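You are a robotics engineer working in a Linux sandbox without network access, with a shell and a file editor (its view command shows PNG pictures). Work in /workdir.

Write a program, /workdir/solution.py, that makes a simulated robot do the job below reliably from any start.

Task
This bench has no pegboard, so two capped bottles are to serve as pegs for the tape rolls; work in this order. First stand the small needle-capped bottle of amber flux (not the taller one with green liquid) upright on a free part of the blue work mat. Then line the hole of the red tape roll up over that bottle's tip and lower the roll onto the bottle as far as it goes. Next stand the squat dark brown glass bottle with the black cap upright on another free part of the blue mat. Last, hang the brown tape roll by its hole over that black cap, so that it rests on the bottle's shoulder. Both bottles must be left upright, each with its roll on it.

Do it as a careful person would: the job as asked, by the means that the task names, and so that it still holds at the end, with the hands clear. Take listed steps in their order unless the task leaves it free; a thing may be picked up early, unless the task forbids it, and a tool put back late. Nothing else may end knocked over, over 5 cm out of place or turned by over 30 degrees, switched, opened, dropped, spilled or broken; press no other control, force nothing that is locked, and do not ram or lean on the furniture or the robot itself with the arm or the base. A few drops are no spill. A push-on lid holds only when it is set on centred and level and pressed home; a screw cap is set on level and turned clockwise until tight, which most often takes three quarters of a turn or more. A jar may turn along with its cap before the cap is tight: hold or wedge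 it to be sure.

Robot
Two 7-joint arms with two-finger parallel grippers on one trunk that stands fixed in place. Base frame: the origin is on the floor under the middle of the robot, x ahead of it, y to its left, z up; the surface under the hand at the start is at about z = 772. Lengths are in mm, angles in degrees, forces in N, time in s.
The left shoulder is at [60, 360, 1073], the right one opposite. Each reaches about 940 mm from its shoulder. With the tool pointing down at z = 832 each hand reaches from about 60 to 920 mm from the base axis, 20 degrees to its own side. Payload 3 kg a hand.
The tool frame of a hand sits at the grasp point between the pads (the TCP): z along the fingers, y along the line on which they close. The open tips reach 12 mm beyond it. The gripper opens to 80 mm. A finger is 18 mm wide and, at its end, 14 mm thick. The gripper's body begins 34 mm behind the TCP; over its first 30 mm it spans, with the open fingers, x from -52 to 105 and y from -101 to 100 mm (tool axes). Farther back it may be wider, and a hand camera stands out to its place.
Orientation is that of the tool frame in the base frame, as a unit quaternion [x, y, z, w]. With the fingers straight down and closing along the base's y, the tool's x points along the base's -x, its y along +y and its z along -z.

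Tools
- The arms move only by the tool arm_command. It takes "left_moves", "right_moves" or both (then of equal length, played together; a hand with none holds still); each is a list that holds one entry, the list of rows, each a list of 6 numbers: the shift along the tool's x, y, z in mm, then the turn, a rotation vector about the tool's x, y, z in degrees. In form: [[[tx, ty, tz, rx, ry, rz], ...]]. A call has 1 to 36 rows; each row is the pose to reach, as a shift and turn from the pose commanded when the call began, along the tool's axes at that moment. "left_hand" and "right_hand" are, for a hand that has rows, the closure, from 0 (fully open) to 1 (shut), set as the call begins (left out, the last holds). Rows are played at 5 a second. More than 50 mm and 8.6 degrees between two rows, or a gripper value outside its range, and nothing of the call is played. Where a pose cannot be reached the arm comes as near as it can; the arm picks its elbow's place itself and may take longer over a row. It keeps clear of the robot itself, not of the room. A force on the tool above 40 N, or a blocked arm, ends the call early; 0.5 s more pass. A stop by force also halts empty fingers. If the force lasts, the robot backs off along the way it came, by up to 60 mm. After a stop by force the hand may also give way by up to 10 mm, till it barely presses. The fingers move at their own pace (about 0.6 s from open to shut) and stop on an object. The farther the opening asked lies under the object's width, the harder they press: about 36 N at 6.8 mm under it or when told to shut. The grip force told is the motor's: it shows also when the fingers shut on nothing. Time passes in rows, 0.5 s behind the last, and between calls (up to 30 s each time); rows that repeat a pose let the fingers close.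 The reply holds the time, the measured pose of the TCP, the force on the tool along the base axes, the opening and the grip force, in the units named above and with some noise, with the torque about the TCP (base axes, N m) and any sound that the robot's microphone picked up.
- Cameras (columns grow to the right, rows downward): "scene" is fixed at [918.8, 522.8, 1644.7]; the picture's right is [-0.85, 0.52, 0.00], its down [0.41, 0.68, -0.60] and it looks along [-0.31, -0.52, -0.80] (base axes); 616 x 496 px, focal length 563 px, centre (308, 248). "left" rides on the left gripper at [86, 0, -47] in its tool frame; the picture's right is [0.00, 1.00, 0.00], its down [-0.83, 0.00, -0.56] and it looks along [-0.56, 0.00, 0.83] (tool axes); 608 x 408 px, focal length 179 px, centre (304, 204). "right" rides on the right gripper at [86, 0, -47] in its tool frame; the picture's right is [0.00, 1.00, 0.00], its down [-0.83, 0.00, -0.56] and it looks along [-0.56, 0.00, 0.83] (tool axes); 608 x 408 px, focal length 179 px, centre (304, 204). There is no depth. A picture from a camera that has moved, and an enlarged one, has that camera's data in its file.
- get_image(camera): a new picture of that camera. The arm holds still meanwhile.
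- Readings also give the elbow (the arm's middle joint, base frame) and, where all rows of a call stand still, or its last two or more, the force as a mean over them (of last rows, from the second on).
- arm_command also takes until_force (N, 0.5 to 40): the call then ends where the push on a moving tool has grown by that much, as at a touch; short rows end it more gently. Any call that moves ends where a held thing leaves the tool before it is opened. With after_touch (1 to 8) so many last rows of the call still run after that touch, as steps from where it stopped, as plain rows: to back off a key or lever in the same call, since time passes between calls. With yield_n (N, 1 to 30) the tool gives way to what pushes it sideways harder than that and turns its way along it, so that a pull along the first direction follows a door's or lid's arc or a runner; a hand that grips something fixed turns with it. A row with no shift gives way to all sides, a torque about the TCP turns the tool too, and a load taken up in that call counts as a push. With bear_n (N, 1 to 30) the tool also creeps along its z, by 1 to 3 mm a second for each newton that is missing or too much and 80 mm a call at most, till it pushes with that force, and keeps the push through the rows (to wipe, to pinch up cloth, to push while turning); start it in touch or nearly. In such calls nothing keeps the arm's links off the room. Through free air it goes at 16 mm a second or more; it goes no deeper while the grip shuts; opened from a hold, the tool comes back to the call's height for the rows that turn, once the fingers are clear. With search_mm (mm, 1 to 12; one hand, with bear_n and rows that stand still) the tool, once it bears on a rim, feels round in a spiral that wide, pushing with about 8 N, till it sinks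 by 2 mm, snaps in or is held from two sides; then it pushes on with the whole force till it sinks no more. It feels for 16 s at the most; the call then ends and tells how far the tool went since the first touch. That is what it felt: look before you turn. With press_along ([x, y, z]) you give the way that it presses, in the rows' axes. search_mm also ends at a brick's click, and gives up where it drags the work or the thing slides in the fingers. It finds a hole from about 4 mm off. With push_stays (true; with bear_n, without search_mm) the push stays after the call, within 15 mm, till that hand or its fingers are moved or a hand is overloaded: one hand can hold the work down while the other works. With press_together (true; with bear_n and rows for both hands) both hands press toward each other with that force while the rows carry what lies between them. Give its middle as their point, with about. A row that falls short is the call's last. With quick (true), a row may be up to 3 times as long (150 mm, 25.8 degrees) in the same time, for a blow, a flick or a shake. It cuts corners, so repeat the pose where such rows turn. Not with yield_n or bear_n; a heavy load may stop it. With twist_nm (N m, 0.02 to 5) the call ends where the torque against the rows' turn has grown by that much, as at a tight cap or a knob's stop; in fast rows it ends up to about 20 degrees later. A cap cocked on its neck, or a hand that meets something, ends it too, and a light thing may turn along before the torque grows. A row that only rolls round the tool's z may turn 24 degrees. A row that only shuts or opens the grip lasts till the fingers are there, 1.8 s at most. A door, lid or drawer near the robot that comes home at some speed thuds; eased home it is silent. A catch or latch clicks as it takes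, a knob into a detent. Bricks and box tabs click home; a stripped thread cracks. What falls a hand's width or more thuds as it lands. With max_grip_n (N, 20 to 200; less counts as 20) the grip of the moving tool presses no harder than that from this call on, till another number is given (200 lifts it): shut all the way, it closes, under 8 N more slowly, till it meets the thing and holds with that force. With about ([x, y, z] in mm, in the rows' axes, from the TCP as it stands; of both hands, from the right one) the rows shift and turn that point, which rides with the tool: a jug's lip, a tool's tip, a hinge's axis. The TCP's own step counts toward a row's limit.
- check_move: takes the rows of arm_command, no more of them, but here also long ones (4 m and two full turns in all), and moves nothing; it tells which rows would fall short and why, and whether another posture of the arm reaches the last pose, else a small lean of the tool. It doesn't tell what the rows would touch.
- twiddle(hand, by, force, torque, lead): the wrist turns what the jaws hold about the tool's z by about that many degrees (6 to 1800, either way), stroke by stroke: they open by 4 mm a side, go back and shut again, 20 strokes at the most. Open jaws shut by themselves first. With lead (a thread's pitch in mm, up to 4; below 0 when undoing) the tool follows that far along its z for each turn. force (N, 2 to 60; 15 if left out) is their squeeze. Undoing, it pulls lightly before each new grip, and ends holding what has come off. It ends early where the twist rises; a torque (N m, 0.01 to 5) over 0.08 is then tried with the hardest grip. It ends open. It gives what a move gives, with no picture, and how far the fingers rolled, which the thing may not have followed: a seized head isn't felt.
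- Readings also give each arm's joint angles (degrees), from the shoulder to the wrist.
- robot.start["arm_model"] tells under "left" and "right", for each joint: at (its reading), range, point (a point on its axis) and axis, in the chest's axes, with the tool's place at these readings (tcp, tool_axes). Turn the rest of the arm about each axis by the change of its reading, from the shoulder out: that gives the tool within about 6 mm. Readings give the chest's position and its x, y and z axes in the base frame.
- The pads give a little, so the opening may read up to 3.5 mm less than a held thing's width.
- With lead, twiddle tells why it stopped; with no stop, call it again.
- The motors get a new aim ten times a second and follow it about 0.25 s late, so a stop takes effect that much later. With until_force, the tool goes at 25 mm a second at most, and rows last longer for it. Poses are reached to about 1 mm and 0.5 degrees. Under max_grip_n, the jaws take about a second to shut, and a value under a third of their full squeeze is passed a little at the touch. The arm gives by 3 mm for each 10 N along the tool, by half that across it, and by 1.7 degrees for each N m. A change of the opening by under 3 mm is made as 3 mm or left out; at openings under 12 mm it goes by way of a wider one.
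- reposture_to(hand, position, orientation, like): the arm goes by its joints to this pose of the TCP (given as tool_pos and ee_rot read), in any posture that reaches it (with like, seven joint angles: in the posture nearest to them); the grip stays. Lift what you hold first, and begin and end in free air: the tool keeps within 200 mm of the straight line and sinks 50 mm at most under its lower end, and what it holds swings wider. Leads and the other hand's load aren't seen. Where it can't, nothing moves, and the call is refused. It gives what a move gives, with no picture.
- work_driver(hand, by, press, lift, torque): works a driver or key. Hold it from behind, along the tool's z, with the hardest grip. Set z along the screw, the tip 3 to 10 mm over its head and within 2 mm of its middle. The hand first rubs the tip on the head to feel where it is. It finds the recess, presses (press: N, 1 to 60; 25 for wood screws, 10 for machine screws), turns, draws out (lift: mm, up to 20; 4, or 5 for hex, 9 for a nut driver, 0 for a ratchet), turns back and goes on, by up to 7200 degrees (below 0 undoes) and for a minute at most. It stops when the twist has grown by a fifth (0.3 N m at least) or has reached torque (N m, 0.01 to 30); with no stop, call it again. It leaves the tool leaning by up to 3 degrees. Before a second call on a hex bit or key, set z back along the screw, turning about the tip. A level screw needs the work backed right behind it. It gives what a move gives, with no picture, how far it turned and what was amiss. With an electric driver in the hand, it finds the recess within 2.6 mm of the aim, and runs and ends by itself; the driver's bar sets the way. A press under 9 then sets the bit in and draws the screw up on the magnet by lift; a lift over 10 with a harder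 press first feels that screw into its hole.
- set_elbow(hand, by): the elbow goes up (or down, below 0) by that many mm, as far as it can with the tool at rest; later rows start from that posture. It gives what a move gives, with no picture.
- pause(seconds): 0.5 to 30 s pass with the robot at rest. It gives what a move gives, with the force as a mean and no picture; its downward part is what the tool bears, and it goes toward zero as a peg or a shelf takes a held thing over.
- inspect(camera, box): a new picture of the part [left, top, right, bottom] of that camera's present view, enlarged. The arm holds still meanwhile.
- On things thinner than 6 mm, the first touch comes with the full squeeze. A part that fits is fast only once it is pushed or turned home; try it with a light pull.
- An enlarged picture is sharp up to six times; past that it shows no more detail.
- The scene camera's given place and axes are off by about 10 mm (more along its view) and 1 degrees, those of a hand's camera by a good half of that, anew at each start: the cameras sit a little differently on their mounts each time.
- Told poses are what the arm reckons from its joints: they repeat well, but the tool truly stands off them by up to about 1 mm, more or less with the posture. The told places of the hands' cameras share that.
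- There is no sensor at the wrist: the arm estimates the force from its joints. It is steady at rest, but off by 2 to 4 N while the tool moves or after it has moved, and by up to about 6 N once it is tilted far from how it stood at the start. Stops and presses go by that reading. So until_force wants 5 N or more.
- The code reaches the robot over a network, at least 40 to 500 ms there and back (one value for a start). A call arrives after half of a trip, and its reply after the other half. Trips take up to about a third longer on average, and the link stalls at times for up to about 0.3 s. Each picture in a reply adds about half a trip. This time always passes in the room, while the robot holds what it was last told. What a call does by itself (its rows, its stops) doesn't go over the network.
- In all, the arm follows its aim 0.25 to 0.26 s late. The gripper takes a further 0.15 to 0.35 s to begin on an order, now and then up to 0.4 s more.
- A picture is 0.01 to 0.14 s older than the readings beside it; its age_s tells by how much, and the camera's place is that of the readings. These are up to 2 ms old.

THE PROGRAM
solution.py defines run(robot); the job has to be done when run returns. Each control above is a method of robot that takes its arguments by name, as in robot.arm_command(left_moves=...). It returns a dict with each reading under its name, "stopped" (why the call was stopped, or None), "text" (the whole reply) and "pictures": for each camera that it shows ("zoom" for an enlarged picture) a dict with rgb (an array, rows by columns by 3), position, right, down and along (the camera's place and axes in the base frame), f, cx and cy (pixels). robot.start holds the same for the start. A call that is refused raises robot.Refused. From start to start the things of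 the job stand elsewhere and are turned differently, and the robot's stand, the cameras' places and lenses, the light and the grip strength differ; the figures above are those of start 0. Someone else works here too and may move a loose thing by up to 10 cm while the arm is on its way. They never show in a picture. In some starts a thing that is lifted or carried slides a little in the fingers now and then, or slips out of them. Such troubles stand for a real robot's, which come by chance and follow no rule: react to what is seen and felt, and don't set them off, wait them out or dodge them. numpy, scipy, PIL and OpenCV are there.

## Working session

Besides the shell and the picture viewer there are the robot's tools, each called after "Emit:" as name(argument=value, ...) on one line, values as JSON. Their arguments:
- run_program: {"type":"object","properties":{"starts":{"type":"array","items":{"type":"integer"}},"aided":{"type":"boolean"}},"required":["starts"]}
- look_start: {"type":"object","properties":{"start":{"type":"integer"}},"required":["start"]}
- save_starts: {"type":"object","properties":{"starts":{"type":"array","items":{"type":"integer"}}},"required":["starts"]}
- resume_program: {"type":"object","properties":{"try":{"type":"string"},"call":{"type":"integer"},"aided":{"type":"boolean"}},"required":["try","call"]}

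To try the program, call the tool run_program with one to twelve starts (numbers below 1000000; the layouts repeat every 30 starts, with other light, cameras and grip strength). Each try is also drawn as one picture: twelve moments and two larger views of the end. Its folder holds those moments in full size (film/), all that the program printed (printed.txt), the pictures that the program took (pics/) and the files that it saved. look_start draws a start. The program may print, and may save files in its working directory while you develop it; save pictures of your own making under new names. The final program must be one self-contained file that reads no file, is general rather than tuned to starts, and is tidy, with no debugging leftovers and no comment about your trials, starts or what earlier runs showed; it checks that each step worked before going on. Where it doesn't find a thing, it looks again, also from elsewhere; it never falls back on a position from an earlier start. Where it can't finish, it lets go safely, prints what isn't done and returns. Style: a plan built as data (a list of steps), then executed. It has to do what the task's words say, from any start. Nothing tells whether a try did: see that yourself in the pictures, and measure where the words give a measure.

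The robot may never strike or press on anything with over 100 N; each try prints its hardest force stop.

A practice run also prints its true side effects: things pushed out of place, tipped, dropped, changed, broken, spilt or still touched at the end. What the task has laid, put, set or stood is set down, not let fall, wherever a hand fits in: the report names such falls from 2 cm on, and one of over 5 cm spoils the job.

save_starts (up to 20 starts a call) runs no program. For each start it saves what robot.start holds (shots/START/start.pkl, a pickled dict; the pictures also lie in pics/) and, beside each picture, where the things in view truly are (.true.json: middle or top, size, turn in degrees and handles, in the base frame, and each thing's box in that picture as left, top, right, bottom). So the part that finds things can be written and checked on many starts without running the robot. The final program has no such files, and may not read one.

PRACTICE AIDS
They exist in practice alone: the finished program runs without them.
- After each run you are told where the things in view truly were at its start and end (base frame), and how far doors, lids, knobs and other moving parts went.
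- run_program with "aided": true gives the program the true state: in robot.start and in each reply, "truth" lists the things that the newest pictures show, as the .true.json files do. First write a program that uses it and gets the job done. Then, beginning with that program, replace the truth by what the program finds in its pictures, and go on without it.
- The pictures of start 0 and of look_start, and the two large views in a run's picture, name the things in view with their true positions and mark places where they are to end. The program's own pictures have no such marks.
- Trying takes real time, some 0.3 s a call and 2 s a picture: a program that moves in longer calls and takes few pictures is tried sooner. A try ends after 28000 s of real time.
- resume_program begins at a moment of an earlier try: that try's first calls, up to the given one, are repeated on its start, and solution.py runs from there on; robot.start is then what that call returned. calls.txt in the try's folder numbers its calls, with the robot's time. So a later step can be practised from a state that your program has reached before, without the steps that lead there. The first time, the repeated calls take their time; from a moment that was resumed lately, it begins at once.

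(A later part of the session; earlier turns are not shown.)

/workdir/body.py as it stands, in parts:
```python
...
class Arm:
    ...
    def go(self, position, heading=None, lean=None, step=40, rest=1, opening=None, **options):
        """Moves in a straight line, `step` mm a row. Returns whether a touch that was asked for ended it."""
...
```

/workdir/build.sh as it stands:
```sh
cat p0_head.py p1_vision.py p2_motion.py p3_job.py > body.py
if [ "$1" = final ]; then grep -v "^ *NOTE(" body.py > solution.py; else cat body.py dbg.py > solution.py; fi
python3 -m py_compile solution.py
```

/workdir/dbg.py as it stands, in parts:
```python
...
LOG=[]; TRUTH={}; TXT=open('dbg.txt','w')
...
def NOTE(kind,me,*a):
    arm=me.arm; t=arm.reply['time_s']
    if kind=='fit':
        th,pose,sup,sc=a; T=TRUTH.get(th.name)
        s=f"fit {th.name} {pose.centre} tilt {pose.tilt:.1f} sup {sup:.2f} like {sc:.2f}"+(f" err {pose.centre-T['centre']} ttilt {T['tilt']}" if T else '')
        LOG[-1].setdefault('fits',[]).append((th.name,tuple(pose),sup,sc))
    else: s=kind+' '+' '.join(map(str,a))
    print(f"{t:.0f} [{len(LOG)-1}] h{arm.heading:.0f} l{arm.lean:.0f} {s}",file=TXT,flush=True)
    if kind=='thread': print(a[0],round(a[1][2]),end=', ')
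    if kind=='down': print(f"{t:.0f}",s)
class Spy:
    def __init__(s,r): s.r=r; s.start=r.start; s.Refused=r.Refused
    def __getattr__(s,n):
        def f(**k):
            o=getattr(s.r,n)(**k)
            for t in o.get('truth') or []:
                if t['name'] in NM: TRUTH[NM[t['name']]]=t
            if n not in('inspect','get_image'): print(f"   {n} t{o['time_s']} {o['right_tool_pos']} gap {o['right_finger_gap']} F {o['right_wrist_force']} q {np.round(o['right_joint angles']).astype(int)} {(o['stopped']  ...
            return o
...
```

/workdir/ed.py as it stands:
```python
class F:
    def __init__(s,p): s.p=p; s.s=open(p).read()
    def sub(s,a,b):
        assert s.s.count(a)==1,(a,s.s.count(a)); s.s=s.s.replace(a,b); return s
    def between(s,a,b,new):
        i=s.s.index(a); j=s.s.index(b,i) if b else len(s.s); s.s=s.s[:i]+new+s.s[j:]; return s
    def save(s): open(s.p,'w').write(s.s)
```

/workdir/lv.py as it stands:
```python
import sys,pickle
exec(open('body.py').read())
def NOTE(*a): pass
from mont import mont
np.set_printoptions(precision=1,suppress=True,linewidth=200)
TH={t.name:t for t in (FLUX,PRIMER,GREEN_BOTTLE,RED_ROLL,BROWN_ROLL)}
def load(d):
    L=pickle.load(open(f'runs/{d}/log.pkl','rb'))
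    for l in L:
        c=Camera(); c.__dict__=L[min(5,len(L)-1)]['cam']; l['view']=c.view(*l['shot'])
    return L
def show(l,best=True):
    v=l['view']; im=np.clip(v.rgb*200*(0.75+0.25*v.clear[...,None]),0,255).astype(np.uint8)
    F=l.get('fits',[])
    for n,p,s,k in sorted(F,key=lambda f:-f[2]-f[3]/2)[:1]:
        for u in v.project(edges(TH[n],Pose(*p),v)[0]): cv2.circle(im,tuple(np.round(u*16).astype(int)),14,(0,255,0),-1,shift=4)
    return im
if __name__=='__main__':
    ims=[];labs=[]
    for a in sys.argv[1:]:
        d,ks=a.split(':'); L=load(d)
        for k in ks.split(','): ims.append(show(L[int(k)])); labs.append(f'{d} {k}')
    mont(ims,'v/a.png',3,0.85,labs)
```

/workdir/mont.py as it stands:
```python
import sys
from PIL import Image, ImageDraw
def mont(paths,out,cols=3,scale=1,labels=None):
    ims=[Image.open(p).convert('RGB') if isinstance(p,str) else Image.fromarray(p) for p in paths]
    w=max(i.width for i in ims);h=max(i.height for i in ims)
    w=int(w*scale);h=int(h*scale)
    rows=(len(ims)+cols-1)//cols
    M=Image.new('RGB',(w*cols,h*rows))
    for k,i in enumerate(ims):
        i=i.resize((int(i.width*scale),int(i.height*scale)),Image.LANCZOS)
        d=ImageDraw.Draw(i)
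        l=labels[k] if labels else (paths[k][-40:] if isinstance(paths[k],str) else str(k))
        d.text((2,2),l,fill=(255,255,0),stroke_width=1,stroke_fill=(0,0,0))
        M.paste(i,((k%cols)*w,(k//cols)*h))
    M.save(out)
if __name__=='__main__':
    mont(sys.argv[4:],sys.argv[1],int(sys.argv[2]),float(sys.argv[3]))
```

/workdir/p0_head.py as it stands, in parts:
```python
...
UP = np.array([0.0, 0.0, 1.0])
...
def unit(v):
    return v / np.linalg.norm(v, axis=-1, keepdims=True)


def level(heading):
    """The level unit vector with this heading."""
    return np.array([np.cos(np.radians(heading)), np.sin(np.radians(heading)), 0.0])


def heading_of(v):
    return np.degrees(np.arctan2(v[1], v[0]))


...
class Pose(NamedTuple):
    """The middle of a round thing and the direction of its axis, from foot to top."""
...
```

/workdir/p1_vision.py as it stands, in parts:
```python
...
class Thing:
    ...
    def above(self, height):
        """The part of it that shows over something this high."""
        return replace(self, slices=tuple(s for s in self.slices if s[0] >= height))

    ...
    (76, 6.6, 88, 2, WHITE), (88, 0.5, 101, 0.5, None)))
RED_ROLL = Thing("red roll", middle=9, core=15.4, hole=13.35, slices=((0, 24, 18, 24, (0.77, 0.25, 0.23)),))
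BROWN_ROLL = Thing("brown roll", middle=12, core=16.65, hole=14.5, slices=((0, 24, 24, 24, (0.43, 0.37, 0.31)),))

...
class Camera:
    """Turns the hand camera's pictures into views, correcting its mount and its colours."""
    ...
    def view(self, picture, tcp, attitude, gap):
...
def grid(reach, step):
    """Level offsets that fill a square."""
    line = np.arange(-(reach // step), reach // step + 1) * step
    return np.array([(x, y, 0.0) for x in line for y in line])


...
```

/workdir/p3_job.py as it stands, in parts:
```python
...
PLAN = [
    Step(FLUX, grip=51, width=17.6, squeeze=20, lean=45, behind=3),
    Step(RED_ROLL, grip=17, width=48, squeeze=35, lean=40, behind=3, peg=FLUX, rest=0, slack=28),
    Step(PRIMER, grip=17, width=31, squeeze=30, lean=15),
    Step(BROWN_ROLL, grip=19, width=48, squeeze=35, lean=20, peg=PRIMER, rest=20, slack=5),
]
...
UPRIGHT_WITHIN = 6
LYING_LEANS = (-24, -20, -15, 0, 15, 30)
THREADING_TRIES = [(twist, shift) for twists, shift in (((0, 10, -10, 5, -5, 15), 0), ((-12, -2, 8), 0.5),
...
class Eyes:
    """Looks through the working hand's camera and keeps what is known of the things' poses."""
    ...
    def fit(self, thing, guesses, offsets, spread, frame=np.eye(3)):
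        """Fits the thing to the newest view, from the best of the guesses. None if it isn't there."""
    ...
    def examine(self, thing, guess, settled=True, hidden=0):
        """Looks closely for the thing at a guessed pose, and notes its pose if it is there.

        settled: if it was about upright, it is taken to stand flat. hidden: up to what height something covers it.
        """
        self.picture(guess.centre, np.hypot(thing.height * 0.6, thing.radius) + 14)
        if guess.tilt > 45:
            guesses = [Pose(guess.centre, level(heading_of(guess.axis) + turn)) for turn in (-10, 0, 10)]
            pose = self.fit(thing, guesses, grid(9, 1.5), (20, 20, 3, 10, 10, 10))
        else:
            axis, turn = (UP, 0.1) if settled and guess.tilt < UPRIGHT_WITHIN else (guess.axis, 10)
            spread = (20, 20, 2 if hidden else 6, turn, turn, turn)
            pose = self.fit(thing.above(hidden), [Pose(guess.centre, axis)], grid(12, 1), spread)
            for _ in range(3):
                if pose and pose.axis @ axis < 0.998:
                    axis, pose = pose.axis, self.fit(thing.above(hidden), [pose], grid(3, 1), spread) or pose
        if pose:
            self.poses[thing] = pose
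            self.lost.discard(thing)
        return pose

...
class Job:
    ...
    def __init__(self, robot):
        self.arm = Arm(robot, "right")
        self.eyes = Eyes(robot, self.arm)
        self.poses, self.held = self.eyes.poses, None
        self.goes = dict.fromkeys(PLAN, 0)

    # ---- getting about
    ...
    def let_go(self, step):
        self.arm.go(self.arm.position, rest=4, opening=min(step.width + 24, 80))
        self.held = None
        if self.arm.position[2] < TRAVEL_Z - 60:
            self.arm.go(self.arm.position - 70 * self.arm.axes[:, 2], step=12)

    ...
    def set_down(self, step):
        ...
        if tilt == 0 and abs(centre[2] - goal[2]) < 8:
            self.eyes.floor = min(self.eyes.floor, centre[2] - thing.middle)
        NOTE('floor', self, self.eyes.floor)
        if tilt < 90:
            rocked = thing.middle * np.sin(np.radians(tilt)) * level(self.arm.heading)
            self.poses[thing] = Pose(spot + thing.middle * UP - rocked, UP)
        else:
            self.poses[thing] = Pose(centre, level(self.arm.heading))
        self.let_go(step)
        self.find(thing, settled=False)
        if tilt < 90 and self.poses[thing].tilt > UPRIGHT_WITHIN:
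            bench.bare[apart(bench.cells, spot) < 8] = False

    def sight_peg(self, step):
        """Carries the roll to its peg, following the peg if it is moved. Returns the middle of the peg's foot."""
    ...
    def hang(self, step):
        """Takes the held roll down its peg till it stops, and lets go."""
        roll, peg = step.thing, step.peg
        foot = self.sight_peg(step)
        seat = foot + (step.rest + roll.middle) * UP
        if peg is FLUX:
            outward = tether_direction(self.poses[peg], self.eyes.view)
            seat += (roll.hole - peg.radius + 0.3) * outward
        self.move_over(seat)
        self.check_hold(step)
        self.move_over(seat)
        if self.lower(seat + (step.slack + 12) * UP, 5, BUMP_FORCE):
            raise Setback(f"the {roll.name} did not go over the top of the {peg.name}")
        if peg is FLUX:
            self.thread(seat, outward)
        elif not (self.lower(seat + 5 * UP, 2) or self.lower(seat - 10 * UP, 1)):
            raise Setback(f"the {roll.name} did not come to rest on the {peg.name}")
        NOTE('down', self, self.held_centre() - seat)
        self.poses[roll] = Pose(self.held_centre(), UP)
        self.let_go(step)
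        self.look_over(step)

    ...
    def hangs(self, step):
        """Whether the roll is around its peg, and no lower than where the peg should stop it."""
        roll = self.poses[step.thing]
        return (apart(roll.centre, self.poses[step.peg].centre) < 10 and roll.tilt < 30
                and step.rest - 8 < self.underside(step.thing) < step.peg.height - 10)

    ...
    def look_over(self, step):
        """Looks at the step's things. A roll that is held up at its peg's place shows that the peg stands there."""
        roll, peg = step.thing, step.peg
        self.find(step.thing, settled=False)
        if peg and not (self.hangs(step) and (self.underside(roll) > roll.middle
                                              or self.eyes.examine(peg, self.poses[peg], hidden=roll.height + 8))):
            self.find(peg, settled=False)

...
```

```bash
cd /workdir && ls runs/025_start15/pics | grep png | tr '\n' ' ' | cut -c1-1500; echo; awk '{printf "%s:%s ",$1,substr($4,1,4)}' runs/025_start15/calls.txt | cut -c900-2600
```

```text
138_zoom.png 143_zoom.png 144_zoom.png 146_zoom.png 155_zoom.png 156_zoom.png 160_zoom.png 162_zoom.png 164_zoom.png 169_zoom.png 170_zoom.png 172_zoom.png 182_zoom.png 183_zoom.png 186_zoom.png 188_zoom.png 191_zoom.png 195_zoom.png 196_zoom.png 199_zoom.png 200_zoom.png 202_zoom.png 212_zoom.png 213_zoom.png 218_zoom.png 220_zoom.png 224_zoom.png 226_zoom.png 231_zoom.png 233_zoom.png 237_zoom.png 239_zoom.png 243_zoom.png 246_zoom.png 250_zoom.png 252_zoom.png 256_zoom.png 258_zoom.png 260_zoom.png 265_zoom.png 267_zoom.png 271_zoom.png 273_zoom.png 277_zoom.png 279_zoom.png 284_zoom.png 286_zoom.png 290_zoom.png 292_zoom.png 

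 113:paus 114:arm_ 115:arm_ 116:insp 117:insp 118:arm_ 119:insp 120:arm_ 121:arm_ 122:arm_ 123:arm_ 124:arm_ 125:arm_ 126:arm_ 127:insp 128:insp 129:arm_ 130:repo 131:insp 132:arm_ 133:insp 134:arm_ 135:insp 136:arm_ 137:arm_ 138:arm_ 139:insp 140:insp 141:arm_ 142:insp 143:arm_ 144:arm_ 145:arm_ 146:arm_ 147:arm_ 148:arm_ 149:arm_ 150:arm_ 151:insp 152:insp 153:arm_ 154:repo 155:insp 156:arm_ 157:insp 158:arm_ 159:insp 160:arm_ 161:arm_ 162:arm_ 163:insp 164:insp 165:arm_ 166:arm_ 167:insp 168:insp 169:arm_ 170:insp 171:arm_ 172:arm_ 173:arm_ 174:arm_ 175:arm_ 176:arm_ 177:arm_ 178:arm_ 179:insp 180:insp 181:arm_ 182:arm_ 183:repo 184:insp 185:arm_ 186:insp 187:arm_ 188:arm_ 189:repo 190:insp 191:arm_ 192:insp 193:arm_ 194:arm_ 195:repo 196:insp 197:arm_ 198:insp 199:arm_ 200:arm_ 201:repo 202:insp 203:arm_ 204:insp 205:arm_ 206:arm_ 207:repo 208:insp 209:arm_ 210:insp 211:arm_ 212:arm_ 213:repo 214:insp 215:arm_ 216:insp 217:arm_ 218:arm_ 219:arm_ 220:insp 221:repo 222:insp 223:arm_ 224:insp 225:arm_ 226:arm_ 227:repo 228:insp 229:arm_ 230:insp 231:arm_ 232:arm_ 233:repo 234:insp 235:arm_ 236:insp 237:arm_ 238:arm_ 239:repo 240:insp 241:arm_ 242:insp 243:arm_ 244:arm_ 245:repo 246:insp 247:arm_ 248:insp 249:arm_ 250:arm_ 251:repo 252:insp 253:arm_ 254:insp 
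```

```bash
cd /workdir && python3 mont.py v/a.png 3 0.8 runs/025_start15/pics/{182,212,218,220,224,226}_zoom.png; python3 -c "
import json
for k in (182,212,218,220,224,226,231,233): j=json.load(open(f'runs/025_start15/pics/{k}_zoom.json')); print(k,j['position'],j['along'],round(j['f']))"
```

```text
182 [677.2, 84.0, 938.8] [-0.2432, 0.0255, -0.9697] 721
212 [655.5, 89.0, 945.8] [-0.0972, 0.0108, -0.9952] 735
218 [659.0, 106.0, 1019.2] [-0.2292, -0.174, -0.9577] 1067
220 [681.8, 124.1, 925.4] [-0.2238, -0.1808, -0.9577] 693
224 [648.8, 86.4, 1020.7] [-0.1543, 0.1899, -0.9696] 1074
226 [668.3, 59.4, 925.1] [-0.1479, 0.1929, -0.97] 684
231 [648.3, 86.6, 1019.7] [-0.1479, 0.1923, -0.9701] 1074
233 [668.7, 59.6, 926.8] [-0.1544, 0.1899, -0.9695] 693
```

View /workdir/v/a.png

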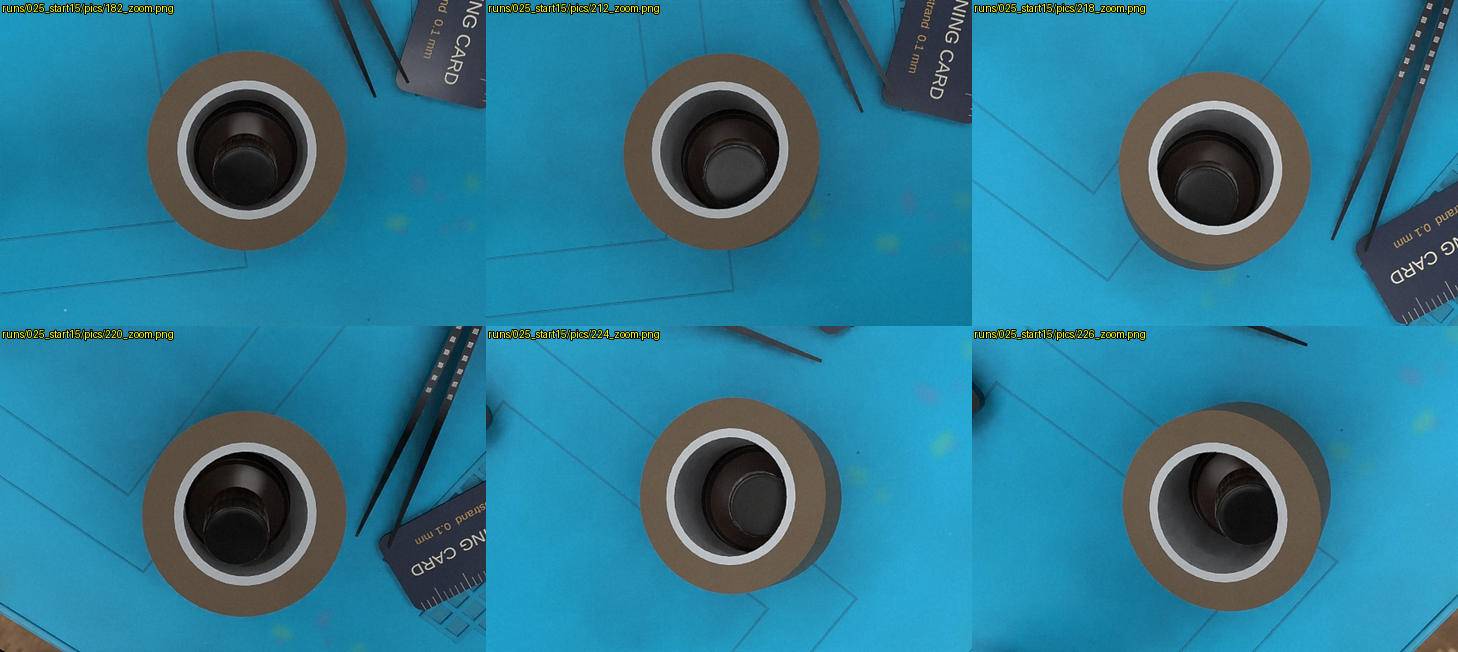

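```bash
cd /workdir && cat > st.py <<'E'
import re,glob,sys,numpy as np
np.set_printoptions(precision=2,suppress=True,linewidth=200)
num=lambda s:np.array(re.findall(r'-?\d+\.?\d*',s),float)
for roll,peg in (('brown roll','brown bottle'),('red roll','flux bottle')):
  A=[];B=[];T=[]
  for f in sorted(sum((glob.glob(f'runs/{p}_start*/dbg.txt') for p in sys.argv[1:]),[])):
    cur=None;r=b=None;on=False;rs=[]
    for l in open(f):
        if ' step ' in l: on=f'hang the {roll}' in l; rs=[]
        if not on: continue
        m=re.search(r'fit (\w+ \w+) .* sup (\S+) like \S+ err (\[.*\])',l)
        if m and float(m[2])>0.55:
            if m[1]==roll: rs.append(num(m[3]))
            if m[1]==peg: b=num(m[3])
        if ' down ' in l and b is not None and len(rs)>1:
            A.append(np.mean(rs[-2:],0));B.append(b); break
  A=np.array(A);B=np.array(B); print(roll,len(A),'roll',A.mean(0),A.std(0),'peg',B.mean(0),B.std(0),'rel',(B-A).mean(0),(B-A).std(0))
E
python3 st.py 020 022 023 024
```

```text
brown roll 20 roll [-0.39 -0.   -0.31] [0.96 0.75 0.71] peg [ 0.11 -0.06 -0.77] [0.97 0.63 0.74] rel [ 0.51 -0.06 -0.47] [0.44 0.36 0.28]
red roll 20 roll [-0.04 -0.14  0.28] [0.89 0.64 0.74] peg [-0.28  0.16 -0.62] [1.13 1.08 1.58] rel [-0.25  0.3  -0.9 ] [0.54 0.56 1.47]
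```

```bash
cd /workdir && cat > st2.py <<'E'
import re,glob,sys,numpy as np
np.set_printoptions(precision=2,suppress=True,linewidth=200)
num=lambda s:np.array(re.findall(r'-?\d+\.?\d*',s),float)
for name,key in (('brown roll','hang the brown'),('red roll','hang the red'),('brown bottle','stand the brown')):
  R=[]
  for f in sorted(sum((glob.glob(f'runs/{p}_start*/dbg.txt') for p in sys.argv[1:]),[])):
    on=False;rs=[];k=None
    for l in open(f):
        if ' step ' in l:
            if on and k and len(rs)>=k+2: break
            on=key in l; rs=[];k=None
        if not on: continue
        if ' carry ' in l and k is None: k=len(rs)
        m=re.search(r'h(\S+) l\S+ fit (\w+ \w+) .* sup (\S+) like \S+ err (\[.*\])',l)
        if m and float(m[3])>0.55 and m[2]==name:
            e=num(m[4]);h=np.radians(float(m[1])); rs.append([e[0]*np.cos(h)+e[1]*np.sin(h),-e[0]*np.sin(h)+e[1]*np.cos(h),e[2]])
    if k and k>=3 and len(rs)>=k+2: R.append(rs[k-3:k+2])
  R=np.array(R); print(name,len(R))
  for i,n in enumerate(('hover','60','grasp','hand1','hand2')): print('  ',n,R[:,i].mean(0),R[:,i].std(0))
E
python3 st2.py 020 022 023 024
```

```text
brown roll 20
   hover [ 0.13 -0.02 -1.28] [0.77 0.91 0.64]
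   60 [-0.13  0.01 -0.66] [0.75 0.67 0.58]
   grasp [-0.17  0.01 -0.18] [0.76 0.67 0.66]
   hand1 [-0.57 -0.01 -0.39] [0.89 0.87 0.61]
   hand2 [-0.45 -0.11 -0.18] [0.89 0.73 0.77]
red roll 20
   hover [ 0.02 -0.1   0.8 ] [0.71 0.92 0.82]
   60 [ 0.11 -0.1   0.61] [0.68 0.75 0.74]
   grasp [ 0.2  -0.03  0.35] [0.67 0.61 0.7 ]
   hand1 [-0.17  0.03  0.15] [0.84 0.72 0.83]
   hand2 [-0.11 -0.18  0.41] [0.78 0.88 0.74]
brown bottle 20
   hover [ 0.03  0.02 -0.78] [0.64 0.95 0.61]
   60 [-0.14  0.14 -0.91] [0.63 0.82 0.66]
   grasp [ 0.01  0.12 -0.56] [0.66 0.8  0.6 ]
   hand1 [-0.19 -0.09 -0.6 ] [0.85 0.79 0.76]
   hand2 [-0.2  -0.05 -0.59] [0.92 0.72 0.75]
```

```bash
cd /workdir && python3 - <<'E'
from ed import F
f=F('p3_job.py')
f.between('''            axis, turn = (UP, 0.1) if settled''','''        if pose:
            self.poses[thing] = pose''','''            flat = settled and guess.tilt < UPRIGHT_WITHIN
            axes = [UP] if flat else [guess.axis] + SLANTS * bool(thing.hole)
            spread = (20, 20, 2 if hidden else 6) + (0.1 if flat else 10,) * 3
            guesses = [Pose(guess.centre, axis) for axis in axes]
            pose = self.fit(thing.above(hidden), guesses, grid(12, 1), spread)
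''')
f.sub('''LYING_LEANS =''','''SLANTS = [unit(UP + slope * level(heading)) for slope in (0.16, 0.33) for heading in range(0, 360, round(10 / slope))]
LYING_LEANS =''')
f.sub('''        seat = foot + (step.rest + roll.middle) * UP
''','''        seat = foot + (step.rest + roll.middle) * UP - self.overshoot[step]
''')
f.sub('''        self.let_go(step)
        self.look_over(step)

    def thread''','''        self.let_go(step)
        self.look_over(step)
        if step.rest and self.hangs(step):
            self.overshoot[step] += 2.5 * self.poses[roll].axis * [1, 1, 0]

    def thread''')
f.sub('''        self.goes = dict.fromkeys(PLAN, 0)
''','''        self.goes, self.overshoot = dict.fromkeys(PLAN, 0), {step: np.zeros(3) for step in PLAN}
''')
f.sub('''        """Takes the held roll down its peg till it stops, and lets go."""
''','''        """Takes the held roll down its peg till it stops, and lets go.

        On a shoulder it tips toward the side on which it overhangs, so a next go aims less far that way.
        """
''')
f.save()
F('p1_vision.py').sub("core=15.4, hole=13.35, slices=((0, 24, 18, 24,","core=15.45, hole=13.35, slices=((0, 24.1, 18, 24.1,").sub("core=16.65, hole=14.5, slices=((0, 24, 24, 24,","core=16.55, hole=14.45,\n                   slices=((0, 23.9, 24, 23.9,").save()
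E
sh build.sh; cat > tv11.py <<'E'
from lv import *
import json,time
from PIL import Image
L=load('024_start15'); cam=Camera(); cam.__dict__=L[10]['cam']
class A: pass
def ex(v,c,ax=UP):
    e=Eyes(None,A()); e.view=v; e.picture=lambda *a:None; t=time.time()
    p=e.examine(BROWN_ROLL,Pose(np.array(c,float),ax),settled=False); return p,f'{p.centre} tilt {p.tilt:.1f} dir {heading_of(p.axis):.0f} {time.time()-t:.1f}s'
for k,c in ((38,(636.2,88.7,795)),(45,(636,89.6,798.5))): print(k,ex(L[k]['view'],c)[1])
for k in (155,182,212,218,220,224,226):
    j=json.load(open(f'runs/025_start15/pics/{k}_zoom.json')); j['rgb']=np.array(Image.open(f'runs/025_start15/pics/{k}_zoom.png').convert('RGB'))
    j['position']=np.array(j['position']); v=cam.view(j,j['position']+[0,0,500],np.eye(3),80); v.clear[:]=1
    print(k,ex(v,(636.5,90.5,795))[1])
for d in ('024_start16','024_start17','022_start11'):
    for k,l in enumerate(load(d)):
        F=[f for f in l.get('fits',[]) if f[0]=='brown roll']; T=l['truth'].get('brown roll')
        if F and T and abs(T['centre'][2]-795)<3: print(d,k,ex(l['view'],T['centre'])[1],T['centre'],T['tilt'])
E
python3 tv11.py
```

```text
38 [639.8  90.8 793.3] tilt 17.6 dir 33 1.4s
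45 [638.8  91.5 792.5] tilt 16.1 dir 52 1.4s
155 [638.8  89.  794.7] tilt 8.4 dir 8 1.4s
182 [640.6  90.5 793.2] tilt 17.8 dir -10 1.3s
212 [640.1  92.9 792.7] tilt 16.4 dir 21 1.5s
218 [639.6  93.1 792.9] tilt 17.4 dir 22 1.2s
220 [639.9  93.3 793.3] tilt 17.7 dir 22 1.5s
224 [639.   92.7 792.6] tilt 17.4 dir 22 1.3s
226 [639.3  92.6 793.2] tilt 17.8 dir 21 1.4s
024_start16 33 [632.2  87.1 792.9] tilt 0.8 dir 11 1.4s [633.0, 88.0, 794.0] 1
024_start17 35 [635.3  87.  793.3] tilt 0.3 dir -26 1.3s [635.0, 88.0, 794.0] 0
022_start11 33 [640.9  89.2 792.4] tilt 7.7 dir 66 1.3s [641.0, 89.0, 793.0] 8
```

```bash
cd /workdir && python3 - <<'E'
from ed import F
f=F('dbg.py')
f.sub("    if kind=='thread': print","    if kind=='step': NOW[0]=a[0].thing.name\n    if kind=='thread': print")
f.sub("LOG=[];","NOW=[None]; DROP=[]; LOG=[];")
f.sub('''            o=getattr(s.r,n)(**k)
''','''            rows=k.get('right_moves',[[]])[0]
            if DROP and DROP[0][0]==NOW[0] and s.gap<55 and s.shut and rows and np.linalg.norm(rows[-1][:3])>90:
                i=max(1,int(DROP.pop(0)[1]*(len(rows)-1))); s.r.arm_command(right_moves=[rows[:i]])
                R=Rotation.from_rotvec(rows[i-1][3:],degrees=True); d=R.inv().apply(np.subtract(rows[min(i,len(rows)-1)][:3],rows[i-1][:3]))
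                s.r.arm_command(right_moves=[[[*(d*j/2),0,0,0] for j in (1,2,3,4)]],right_hand=1-(s.gap+14)/80)
                o=dict(s.r.arm_command(right_moves=[[[0]*6]*5],right_hand=1)); o['stopped']='stopped: TEST DROP, the held thing left the tool'
            else: o=getattr(s.r,n)(**k)
            s.gap=o.get('right_finger_gap',s.gap); s.shut=k.get('right_hand',s.shut)==1
''')
f.sub("s.Refused=r.Refused\n","s.Refused=r.Refused; s.gap=80; s.shut=False\n")
f.sub("    t=time.time()\n",'''    t=time.time()
    import os,json
    if os.path.exists('/workdir/drops.json'):
        for n,d in json.load(open('/workdir/drops.json')).items():
            st=pickle.load(open(f'/workdir/shots/{n}/start.pkl','rb'))
            if np.allclose(st['pictures']['scene']['position'],robot.start['pictures']['scene']['position'],atol=0.2): DROP[:]=d
''')
f.save()
E
echo '{"30":[["flux bottle",0.1]],"31":[["flux bottle",0.8]],"32":[["brown bottle",0.3]],"33":[["red roll",0.6],["brown bottle",0.85]]}' > drops.json; sh build.sh
```

```text
(no output)
```

Emit:
run_program(starts=[30,31,32,33], aided=true)

```text
start 30: the program ran to its end; ended at 104 s after 46 calls; force stops 0; side effects: flux bottle tipped; flux bottle was dropped, not set down; picture: runs/026_start30/film.png
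truly, at the start (base frame, mm): flux bottle middle [882.0, 10.0, 786.0], turned -115.0 degrees; silicone work mat middle [700.0, 200.0, 763.0], turned -90.0 degrees; double sided tape roll middle [401.0, 240.0, 769.0], turned 140.0 degrees; primer bottle middle [410.0, -100.0, 775.0], turned -90.0 degrees; heat tape roll middle [452.0, 72.0, 772.0], turned 85.0 degrees; computer mouse middle [655.0, -177.0, 792.0], turned 4.0 degrees; left mouse button middle [682.0, -189.0, 797.0], slid to -0.0 (shut 0.0, open 1.0); right mouse button middle [680.0, -163.0, 797.0], slid to -0.0 (shut 0.0, open 1.0); bottle cap middle [410.0, -100.0, 790.0], turned -90.0 degrees; mouse pad middle [748.0, -204.0, 774.0], turned -89.0 degrees; glue remover middle [754.0, -74.0, 788.0], turned 9.0 degrees; phone back cover middle [803.0, -177.0, 781.0], turned -94.0 degrees; iron cord middle [821.0, -347.0, 785.0]; magnet pin middle [722.0, 197.0, 776.0], turned -86.0 degrees; solder mask syringe middle [860.0, -268.0, 784.0], turned 28.0 degrees; hot air hose middle [653.0, 459.0, 787.0]
truly, at the end (base frame, mm): flux bottle middle [915.0, -10.0, 772.0], turned 51.0 degrees; silicone work mat middle [700.0, 200.0, 763.0], turned -90.0 degrees; double sided tape roll middle [401.0, 240.0, 769.0], turned 140.0 degrees; primer bottle middle [410.0, -100.0, 775.0], turned -90.0 degrees; heat tape roll middle [452.0, 72.0, 772.0], turned 85.0 degrees; needle cap middle [864.0, 127.0, 837.0], turned -90.0 degrees; opened phone middle [786.0, 61.0, 771.0], turned -89.0 degrees; wiping tissue middle [788.0, 93.0, 775.0], its own corners [[762.0, 136.0, 776.0], [748.0, 72.0, 772.0], [810.0, 47.0, 772.0], [832.0, 112.0, 769.0]], 86% lying open; dirty tissue wad middle [840.0, 42.0, 782.0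]; toothbrush middle [746.0, 9.0, 772.0], turned -4.0 degrees; precision screwdriver middle [740.0, -9.0, 772.0], turned -4.0 degrees; used tissue middle [840.0, -15.0, 773.0], its own corners [[803.0, 3.0, 779.0], [803.0, -33.0, 770.0], [881.0, -33.0, 773.0], [874.0, 9.0, 769.0]], 85% lying open; slim screwdriver middle [785.0, -29.0, 764.0], turned 0.0 degrees; solvent bottle middle [864.0, 132.0, 798.0], turned -90.0 degrees; tweezers middle [709.0, 117.0, 767.0], turned -159.0 degrees; pgdn key middle [887.0, 44.0, 779.0], slid to -0.0 (shut 0.0, open 2.0)
truly, parts that move: left mouse button slides from 0 (shut) to 1 (open) mm: -0 at the start, -0 to -0 on the way, -0 at the end; right mouse button slides from 0 (shut) to 1 (open) mm: -0 at the start, -0 to -0 on the way, -0 at the end; tweezer leg turns from 0 (shut) to 5 (open) degrees: -0 at the start, -0 to -0 on the way, -0 at the end; scroll wheel turns from 0 (shut) to 360 (open) degrees: 0 at the start, 0 to 0 on the way, 0 at the end; remover rod turns from 0 (shut) to 360 (open) degrees: 0 at the start, 0 to 0 on the way, 0 at the end; pgdn key slides from 0 (shut) to 2 (open) mm: -0 at the start, -0 to -0 on the way, -0 at the end; pgup key slides from 0 (shut) to 2 (open) mm: -0 at the start, -0 to -0 on the way, -0 at the end; right key slides from 0 (shut) to 2 (open) mm: -0 at the start, -0 to -0 on the way, -0 at the end
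stand the flux bottle on the mat: stopped: TEST DROP, the held thing left the tool
stand the flux bottle on the mat: the flux bottle is out of reach
stand the flux bottle on the mat: the flux bottle is out of reach
stand the flux bottle on the mat: the flux bottle is out of reach
stand the flux bottle on the mat: the flux bottle is out of reach
stand the flux bottle on the mat: the flux bottle is out of reach
stand the flux bottle on the mat: the flux bottle is out of reach
not done: stand the flux bottle on the mat
not done: hang the red roll on the flux bottle
not done: stand the brown bottle on the mat
not done: hang the brown roll on the brown bottle
pics 17 real 302 [('flux bo', [915.0, -10.0, 772.0], 91), ('red rol', [401.0, 240.0, 769.0], 0), ('brown b', [410.0, -100.0, 775.0], 0), ('brown r', [452.0, 72.0, 772.0], 0)]

start 31: the program ran to its end; ended at 551 s after 342 calls; force stops 0; side effects: flux bottle tipped; picture: runs/026_start31/film.png
truly, at the start (base frame, mm): flux bottle middle [882.0, 10.0, 786.0], turned -115.0 degrees; silicone work mat middle [700.0, 200.0, 763.0], turned -90.0 degrees; double sided tape roll middle [476.0, 156.0, 769.0], turned -12.0 degrees; primer bottle middle [410.0, -100.0, 775.0], turned -90.0 degrees; heat tape roll middle [306.0, 78.0, 772.0], turned -28.0 degrees; left mouse button middle [682.0, -189.0, 797.0], slid to -0.0 (shut 0.0, open 1.0); computer mouse middle [655.0, -177.0, 792.0], turned 4.0 degrees; right mouse button middle [680.0, -163.0, 797.0], slid to -0.0 (shut 0.0, open 1.0); mouse pad middle [748.0, -204.0, 774.0], turned -89.0 degrees; bottle cap middle [410.0, -100.0, 790.0], turned -90.0 degrees; magnet pin middle [722.0, 197.0, 776.0], turned -86.0 degrees; glue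 remover middle [754.0, -74.0, 788.0], turned 9.0 degrees; phone back cover middle [803.0, -177.0, 781.0], turned -94.0 degrees; tweezer leg middle [713.0, 124.0, 767.0], turned to -0.0 degrees (shut 0.0, open 5.0); opening card middle [680.0, 66.0, 764.0], turned -20.0 degrees; tweezers middle [709.0, 117.0, 767.0], turned -159.0 degrees
truly, at the end (base frame, mm): flux bottle middle [605.0, 236.0, 773.0], turned 97.0 degrees; silicone work mat middle [700.0, 200.0, 763.0], turned -90.0 degrees; double sided tape roll middle [476.0, 156.0, 769.0], turned -12.0 degrees; primer bottle middle [410.0, -100.0, 775.0], turned -90.0 degrees; heat tape roll middle [306.0, 78.0, 772.0], turned -28.0 degrees; needle cap middle [578.0, 235.0, 776.0], turned 97.0 degrees; magnet pin middle [722.0, 197.0, 776.0], turned -86.0 degrees; tweezer leg middle [713.0, 124.0, 767.0], turned to -0.0 degrees (shut 0.0, open 5.0); tweezers middle [709.0, 117.0, 767.0], turned -159.0 degrees; magnet pin middle [761.0, 225.0, 776.0], turned -86.0 degrees; opening card middle [680.0, 66.0, 764.0], turned -20.0 degrees; phone mainboard middle [761.0, 198.0, 776.0], turned -86.0 degrees; magnet pin middle [759.0, 171.0, 776.0], turned -86.0 degrees; hot air hose middle [653.0, 459.0, 787.0]; board holder plate middle [787.0, 193.0, 769.0], turned -105.0 degrees; magnet pin middle [788.0, 173.0, 776.0], turned -86.0 degrees
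truly, parts that move: left mouse button slides from 0 (shut) to 1 (open) mm: -0 at the start, -0 to -0 on the way, -0 at the end; right mouse button slides from 0 (shut) to 1 (open) mm: -0 at the start, -0 to -0 on the way, -0 at the end; tweezer leg turns from 0 (shut) to 5 (open) degrees: -0 at the start, -0 to -0 on the way, -0 at the end; scroll wheel turns from 0 (shut) to 360 (open) degrees: 0 at the start, 0 to 0 on the way, 0 at the end; remover rod turns from 0 (shut) to 360 (open) degrees: 0 at the start, 0 to 0 on the way, 0 at the end; pgdn key slides from 0 (shut) to 2 (open) mm: -0 at the start, -0 to -0 on the way, -0 at the end; pgup key slides from 0 (shut) to 2 (open) mm: -0 at the start, -0 to -0 on the way, -0 at the end; right key slides from 0 (shut) to 2 (open) mm: -0 at the start, -0 to -0 on the way, -0 at the end
stand the flux bottle on the mat: stopped: TEST DROP, the held thing left the tool
stand the flux bottle on the mat: the fingers did not get around the flux bottle
stand the flux bottle on the mat: the fingers did not get around the flux bottle
stand the flux bottle on the mat: the fingers did not get around the flux bottle
stand the flux bottle on the mat: the fingers did not get around the flux bottle
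stand the flux bottle on the mat: the fingers did not get around the flux bottle
stand the flux bottle on the mat: the fingers did not get around the flux bottle
not done: stand the flux bottle on the mat
not done: hang the red roll on the flux bottle
not done: stand the brown bottle on the mat
not done: hang the brown roll on the brown bottle
pics 127 real 1589 [('flux bo', [605.0, 236.0, 773.0], 91), ('red rol', [476.0, 156.0, 769.0], 0), ('brown b', [410.0, -100.0, 775.0], 0), ('brown r', [306.0, 78.0, 772.0], 0)]

start 32: the program ran to its end; ended at 282 s after 150 calls; force stops 0; side effects: none; picture: runs/026_start32/film.png
truly, at the start (base frame, mm): flux bottle middle [882.0, -90.0, 786.0], turned -115.0 degrees; silicone work mat middle [700.0, 100.0, 763.0], turned -90.0 degrees; double sided tape roll middle [310.0, -26.0, 769.0], turned 101.0 degrees; primer bottle middle [410.0, -200.0, 775.0], turned -90.0 degrees; heat tape roll middle [498.0, -93.0, 772.0], turned 58.0 degrees; magnet pin middle [722.0, 97.0, 776.0], turned -86.0 degrees; tweezer leg middle [713.0, 24.0, 767.0], turned to -0.0 degrees (shut 0.0, open 5.0); tweezers middle [709.0, 17.0, 767.0], turned -159.0 degrees; magnet pin middle [761.0, 125.0, 776.0], turned -86.0 degrees; magnet pin middle [759.0, 71.0, 776.0], turned -86.0 degrees; phone mainboard middle [761.0, 98.0, 776.0], turned -86.0 degrees; opening card middle [680.0, -34.0, 764.0], turned -20.0 degrees; magnet pin middle [788.0, 73.0, 776.0], turned -86.0 degrees; board holder plate middle [787.0, 93.0, 769.0], turned -105.0 degrees; magnet pin middle [799.0, 109.0, 776.0], turned -86.0 degrees; bottle cap middle [410.0, -200.0, 790.0], turned -90.0 degrees
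truly, at the end (base frame, mm): flux bottle middle [633.0, 164.0, 787.0], turned -159.0 degrees; silicone work mat middle [700.0, 100.0, 763.0], turned -90.0 degrees; double sided tape roll middle [633.0, 164.0, 772.0], turned -161.0 degrees; primer bottle middle [641.0, 40.0, 778.0], turned 7.0 degrees; heat tape roll middle [641.0, 40.0, 794.0], turned 91.0 degrees; bottle cap middle [641.0, 40.0, 793.0], turned 7.0 degrees; needle cap middle [630.0, 162.0, 814.0], turned -159.0 degrees; tweezer leg middle [713.0, 24.0, 767.0], turned to -0.0 degrees (shut 0.0, open 5.0); opening card middle [680.0, -34.0, 764.0], turned -20.0 degrees; magnet pin middle [722.0, 97.0, 776.0], turned -86.0 degrees; tweezers middle [709.0, 17.0, 767.0], turned -159.0 degrees; magnet pin middle [759.0, 71.0, 776.0], turned -86.0 degrees; phone mainboard middle [761.0, 98.0, 776.0], turned -86.0 degrees; magnet pin middle [761.0, 125.0, 776.0], turned -86.0 degrees; magnet pin middle [788.0, 73.0, 776.0], turned -86.0 degrees; wiping tissue middle [788.0, -7.0, 775.0], its own corners [[762.0, 36.0, 776.0], [748.0, -28.0, 772.0], [810.0, -53.0, 772.0], [832.0, 12.0, 769.0]], 86% lying open
truly, parts that move: tweezer leg turns from 0 (shut) to 5 (open) degrees: -0 at the start, -0 to -0 on the way, -0 at the end; scroll wheel turns from 0 (shut) to 360 (open) degrees: 0 at the start, 0 to 0 on the way, 0 at the end; left mouse button slides from 0 (shut) to 1 (open) mm: -0 at the start, -0 to -0 on the way, -0 at the end; right mouse button slides from 0 (shut) to 1 (open) mm: -0 at the start, -0 to -0 on the way, -0 at the end; remover rod turns from 0 (shut) to 360 (open) degrees: 0 at the start, 0 to 0 on the way, 0 at the end; pgdn key slides from 0 (shut) to 2 (open) mm: -0 at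 the start, -0 to -0 on the way, -0 at the end; pgup key slides from 0 (shut) to 2 (open) mm: -0 at the start, -0 to -0 on the way, -0 at the end; right key slides from 0 (shut) to 2 (open) mm: -0 at the start, -0 to -0 on the way, -0 at the end
(0, 0) 30, (10, 0) 30, (-10, 0) -2, hang the red roll on the flux bottle: the arm fell short of a pose
stand the brown bottle on the mat: stopped: TEST DROP, the held thing left the tool
273 down [-0.4  0.1 -0.8]
pics 55 real 1061 [('flux bo', [633.0, 164.0, 787.0], 0), ('red rol', [633.0, 164.0, 772.0], 0), ('brown b', [641.0, 40.0, 778.0], 0), ('brown r', [641.0, 40.0, 794.0], 0)]

start 33: the program ran to its end; ended at 286 s after 154 calls; force stops 0; side effects: none; picture: runs/026_start33/film.png
truly, at the start (base frame, mm): flux bottle middle [882.0, -40.0, 786.0], turned -115.0 degrees; silicone work mat middle [700.0, 150.0, 763.0], turned -90.0 degrees; double sided tape roll middle [456.0, 74.0, 769.0], turned 98.0 degrees; primer bottle middle [410.0, -150.0, 775.0], turned -90.0 degrees; heat tape roll middle [458.0, -51.0, 772.0], turned 45.0 degrees; right mouse button middle [680.0, -213.0, 797.0], slid to -0.0 (shut 0.0, open 1.0); computer mouse middle [655.0, -227.0, 792.0], turned 4.0 degrees; left mouse button middle [682.0, -239.0, 797.0], slid to -0.0 (shut 0.0, open 1.0); hot air hose middle [653.0, 409.0, 787.0]; bottle cap middle [410.0, -150.0, 790.0], turned -90.0 degrees; magnet pin middle [722.0, 147.0, 776.0], turned -86.0 degrees; mouse pad middle [748.0, -254.0, 774.0], turned -89.0 degrees; glue remover middle [754.0, -124.0, 788.0], turned 9.0 degrees; phone mainboard middle [761.0, 148.0, 776.0], turned -86.0 degrees; magnet pin middle [759.0, 121.0, 776.0], turned -86.0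 degrees; tweezer leg middle [713.0, 74.0, 767.0], turned to -0.0 degrees (shut 0.0, open 5.0)
truly, at the end (base frame, mm): flux bottle middle [639.0, 213.0, 787.0], turned -133.0 degrees; silicone work mat middle [700.0, 150.0, 763.0], turned -90.0 degrees; double sided tape roll middle [639.0, 211.0, 772.0], turned 166.0 degrees; primer bottle middle [571.0, 67.0, 778.0], turned -46.0 degrees; heat tape roll middle [571.0, 67.0, 794.0], turned 61.0 degrees; bottle cap middle [571.0, 67.0, 793.0], turned -46.0 degrees; needle cap middle [637.0, 211.0, 814.0], turned -133.0 degrees; opening card middle [680.0, 16.0, 764.0], turned -20.0 degrees; tweezer leg middle [713.0, 74.0, 767.0], turned to -0.0 degrees (shut 0.0, open 5.0); tweezers middle [709.0, 67.0, 767.0], turned -159.0 degrees; magnet pin middle [722.0, 147.0, 776.0], turned -86.0 degrees; magnet pin middle [759.0, 121.0, 776.0], turned -86.0 degrees; phone mainboard middle [761.0, 148.0, 776.0], turned -86.0 degrees; toothbrush middle [746.0, -41.0, 772.0], turned -4.0 degrees; magnet pin middle [761.0, 175.0, 776.0], turned -86.0 degrees; magnet pin middle [788.0, 123.0, 776.0], turned -86.0 degrees
truly, parts that move: right mouse button slides from 0 (shut) to 1 (open) mm: -0 at the start, -0 to -0 on the way, -0 at the end; left mouse button slides from 0 (shut) to 1 (open) mm: -0 at the start, -0 to -0 on the way, -0 at the end; tweezer leg turns from 0 (shut) to 5 (open) degrees: -0 at the start, -0 to -0 on the way, -0 at the end; remover rod turns from 0 (shut) to 360 (open) degrees: 0 at the start, 0 to 0 on the way, 0 at the end; pgdn key slides from 0 (shut) to 2 (open) mm: -0 at the start, -0 to -0 on the way, -0 at the end; pgup key slides from 0 (shut) to 2 (open) mm: -0 at the start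, -0 to -0 on the way, -0 at the end; right key slides from 0 (shut) to 2 (open) mm: -0 at the start, -0 to -0 on the way, -0 at the end; rshift key slides from 0 (shut) to 2 (open) mm: -0 at the start, -0 to -0 on the way, -0 at the end
hang the red roll on the flux bottle: stopped: TEST DROP, the held thing left the tool
(0, 0) 34, (10, 0) 34, (-10, 0) 33, (5, 0) 34, (-5, 0) 34, (15, 0) 33, (-12, 0.5) 33, (-2, 0.5) 33, (8, 0.5) 1, 206 down [1.  0.7 1.4]
stand the brown bottle on the mat: stopped: TEST DROP, the held thing left the tool
276 down [-0.1  0.3 -0.3]
pics 47 real 1101 [('flux bo', [639.0, 213.0, 787.0], 0), ('red rol', [639.0, 211.0, 772.0], 0), ('brown b', [571.0, 67.0, 778.0], 0), ('brown r', [571.0, 67.0, 794.0], 0)]
```

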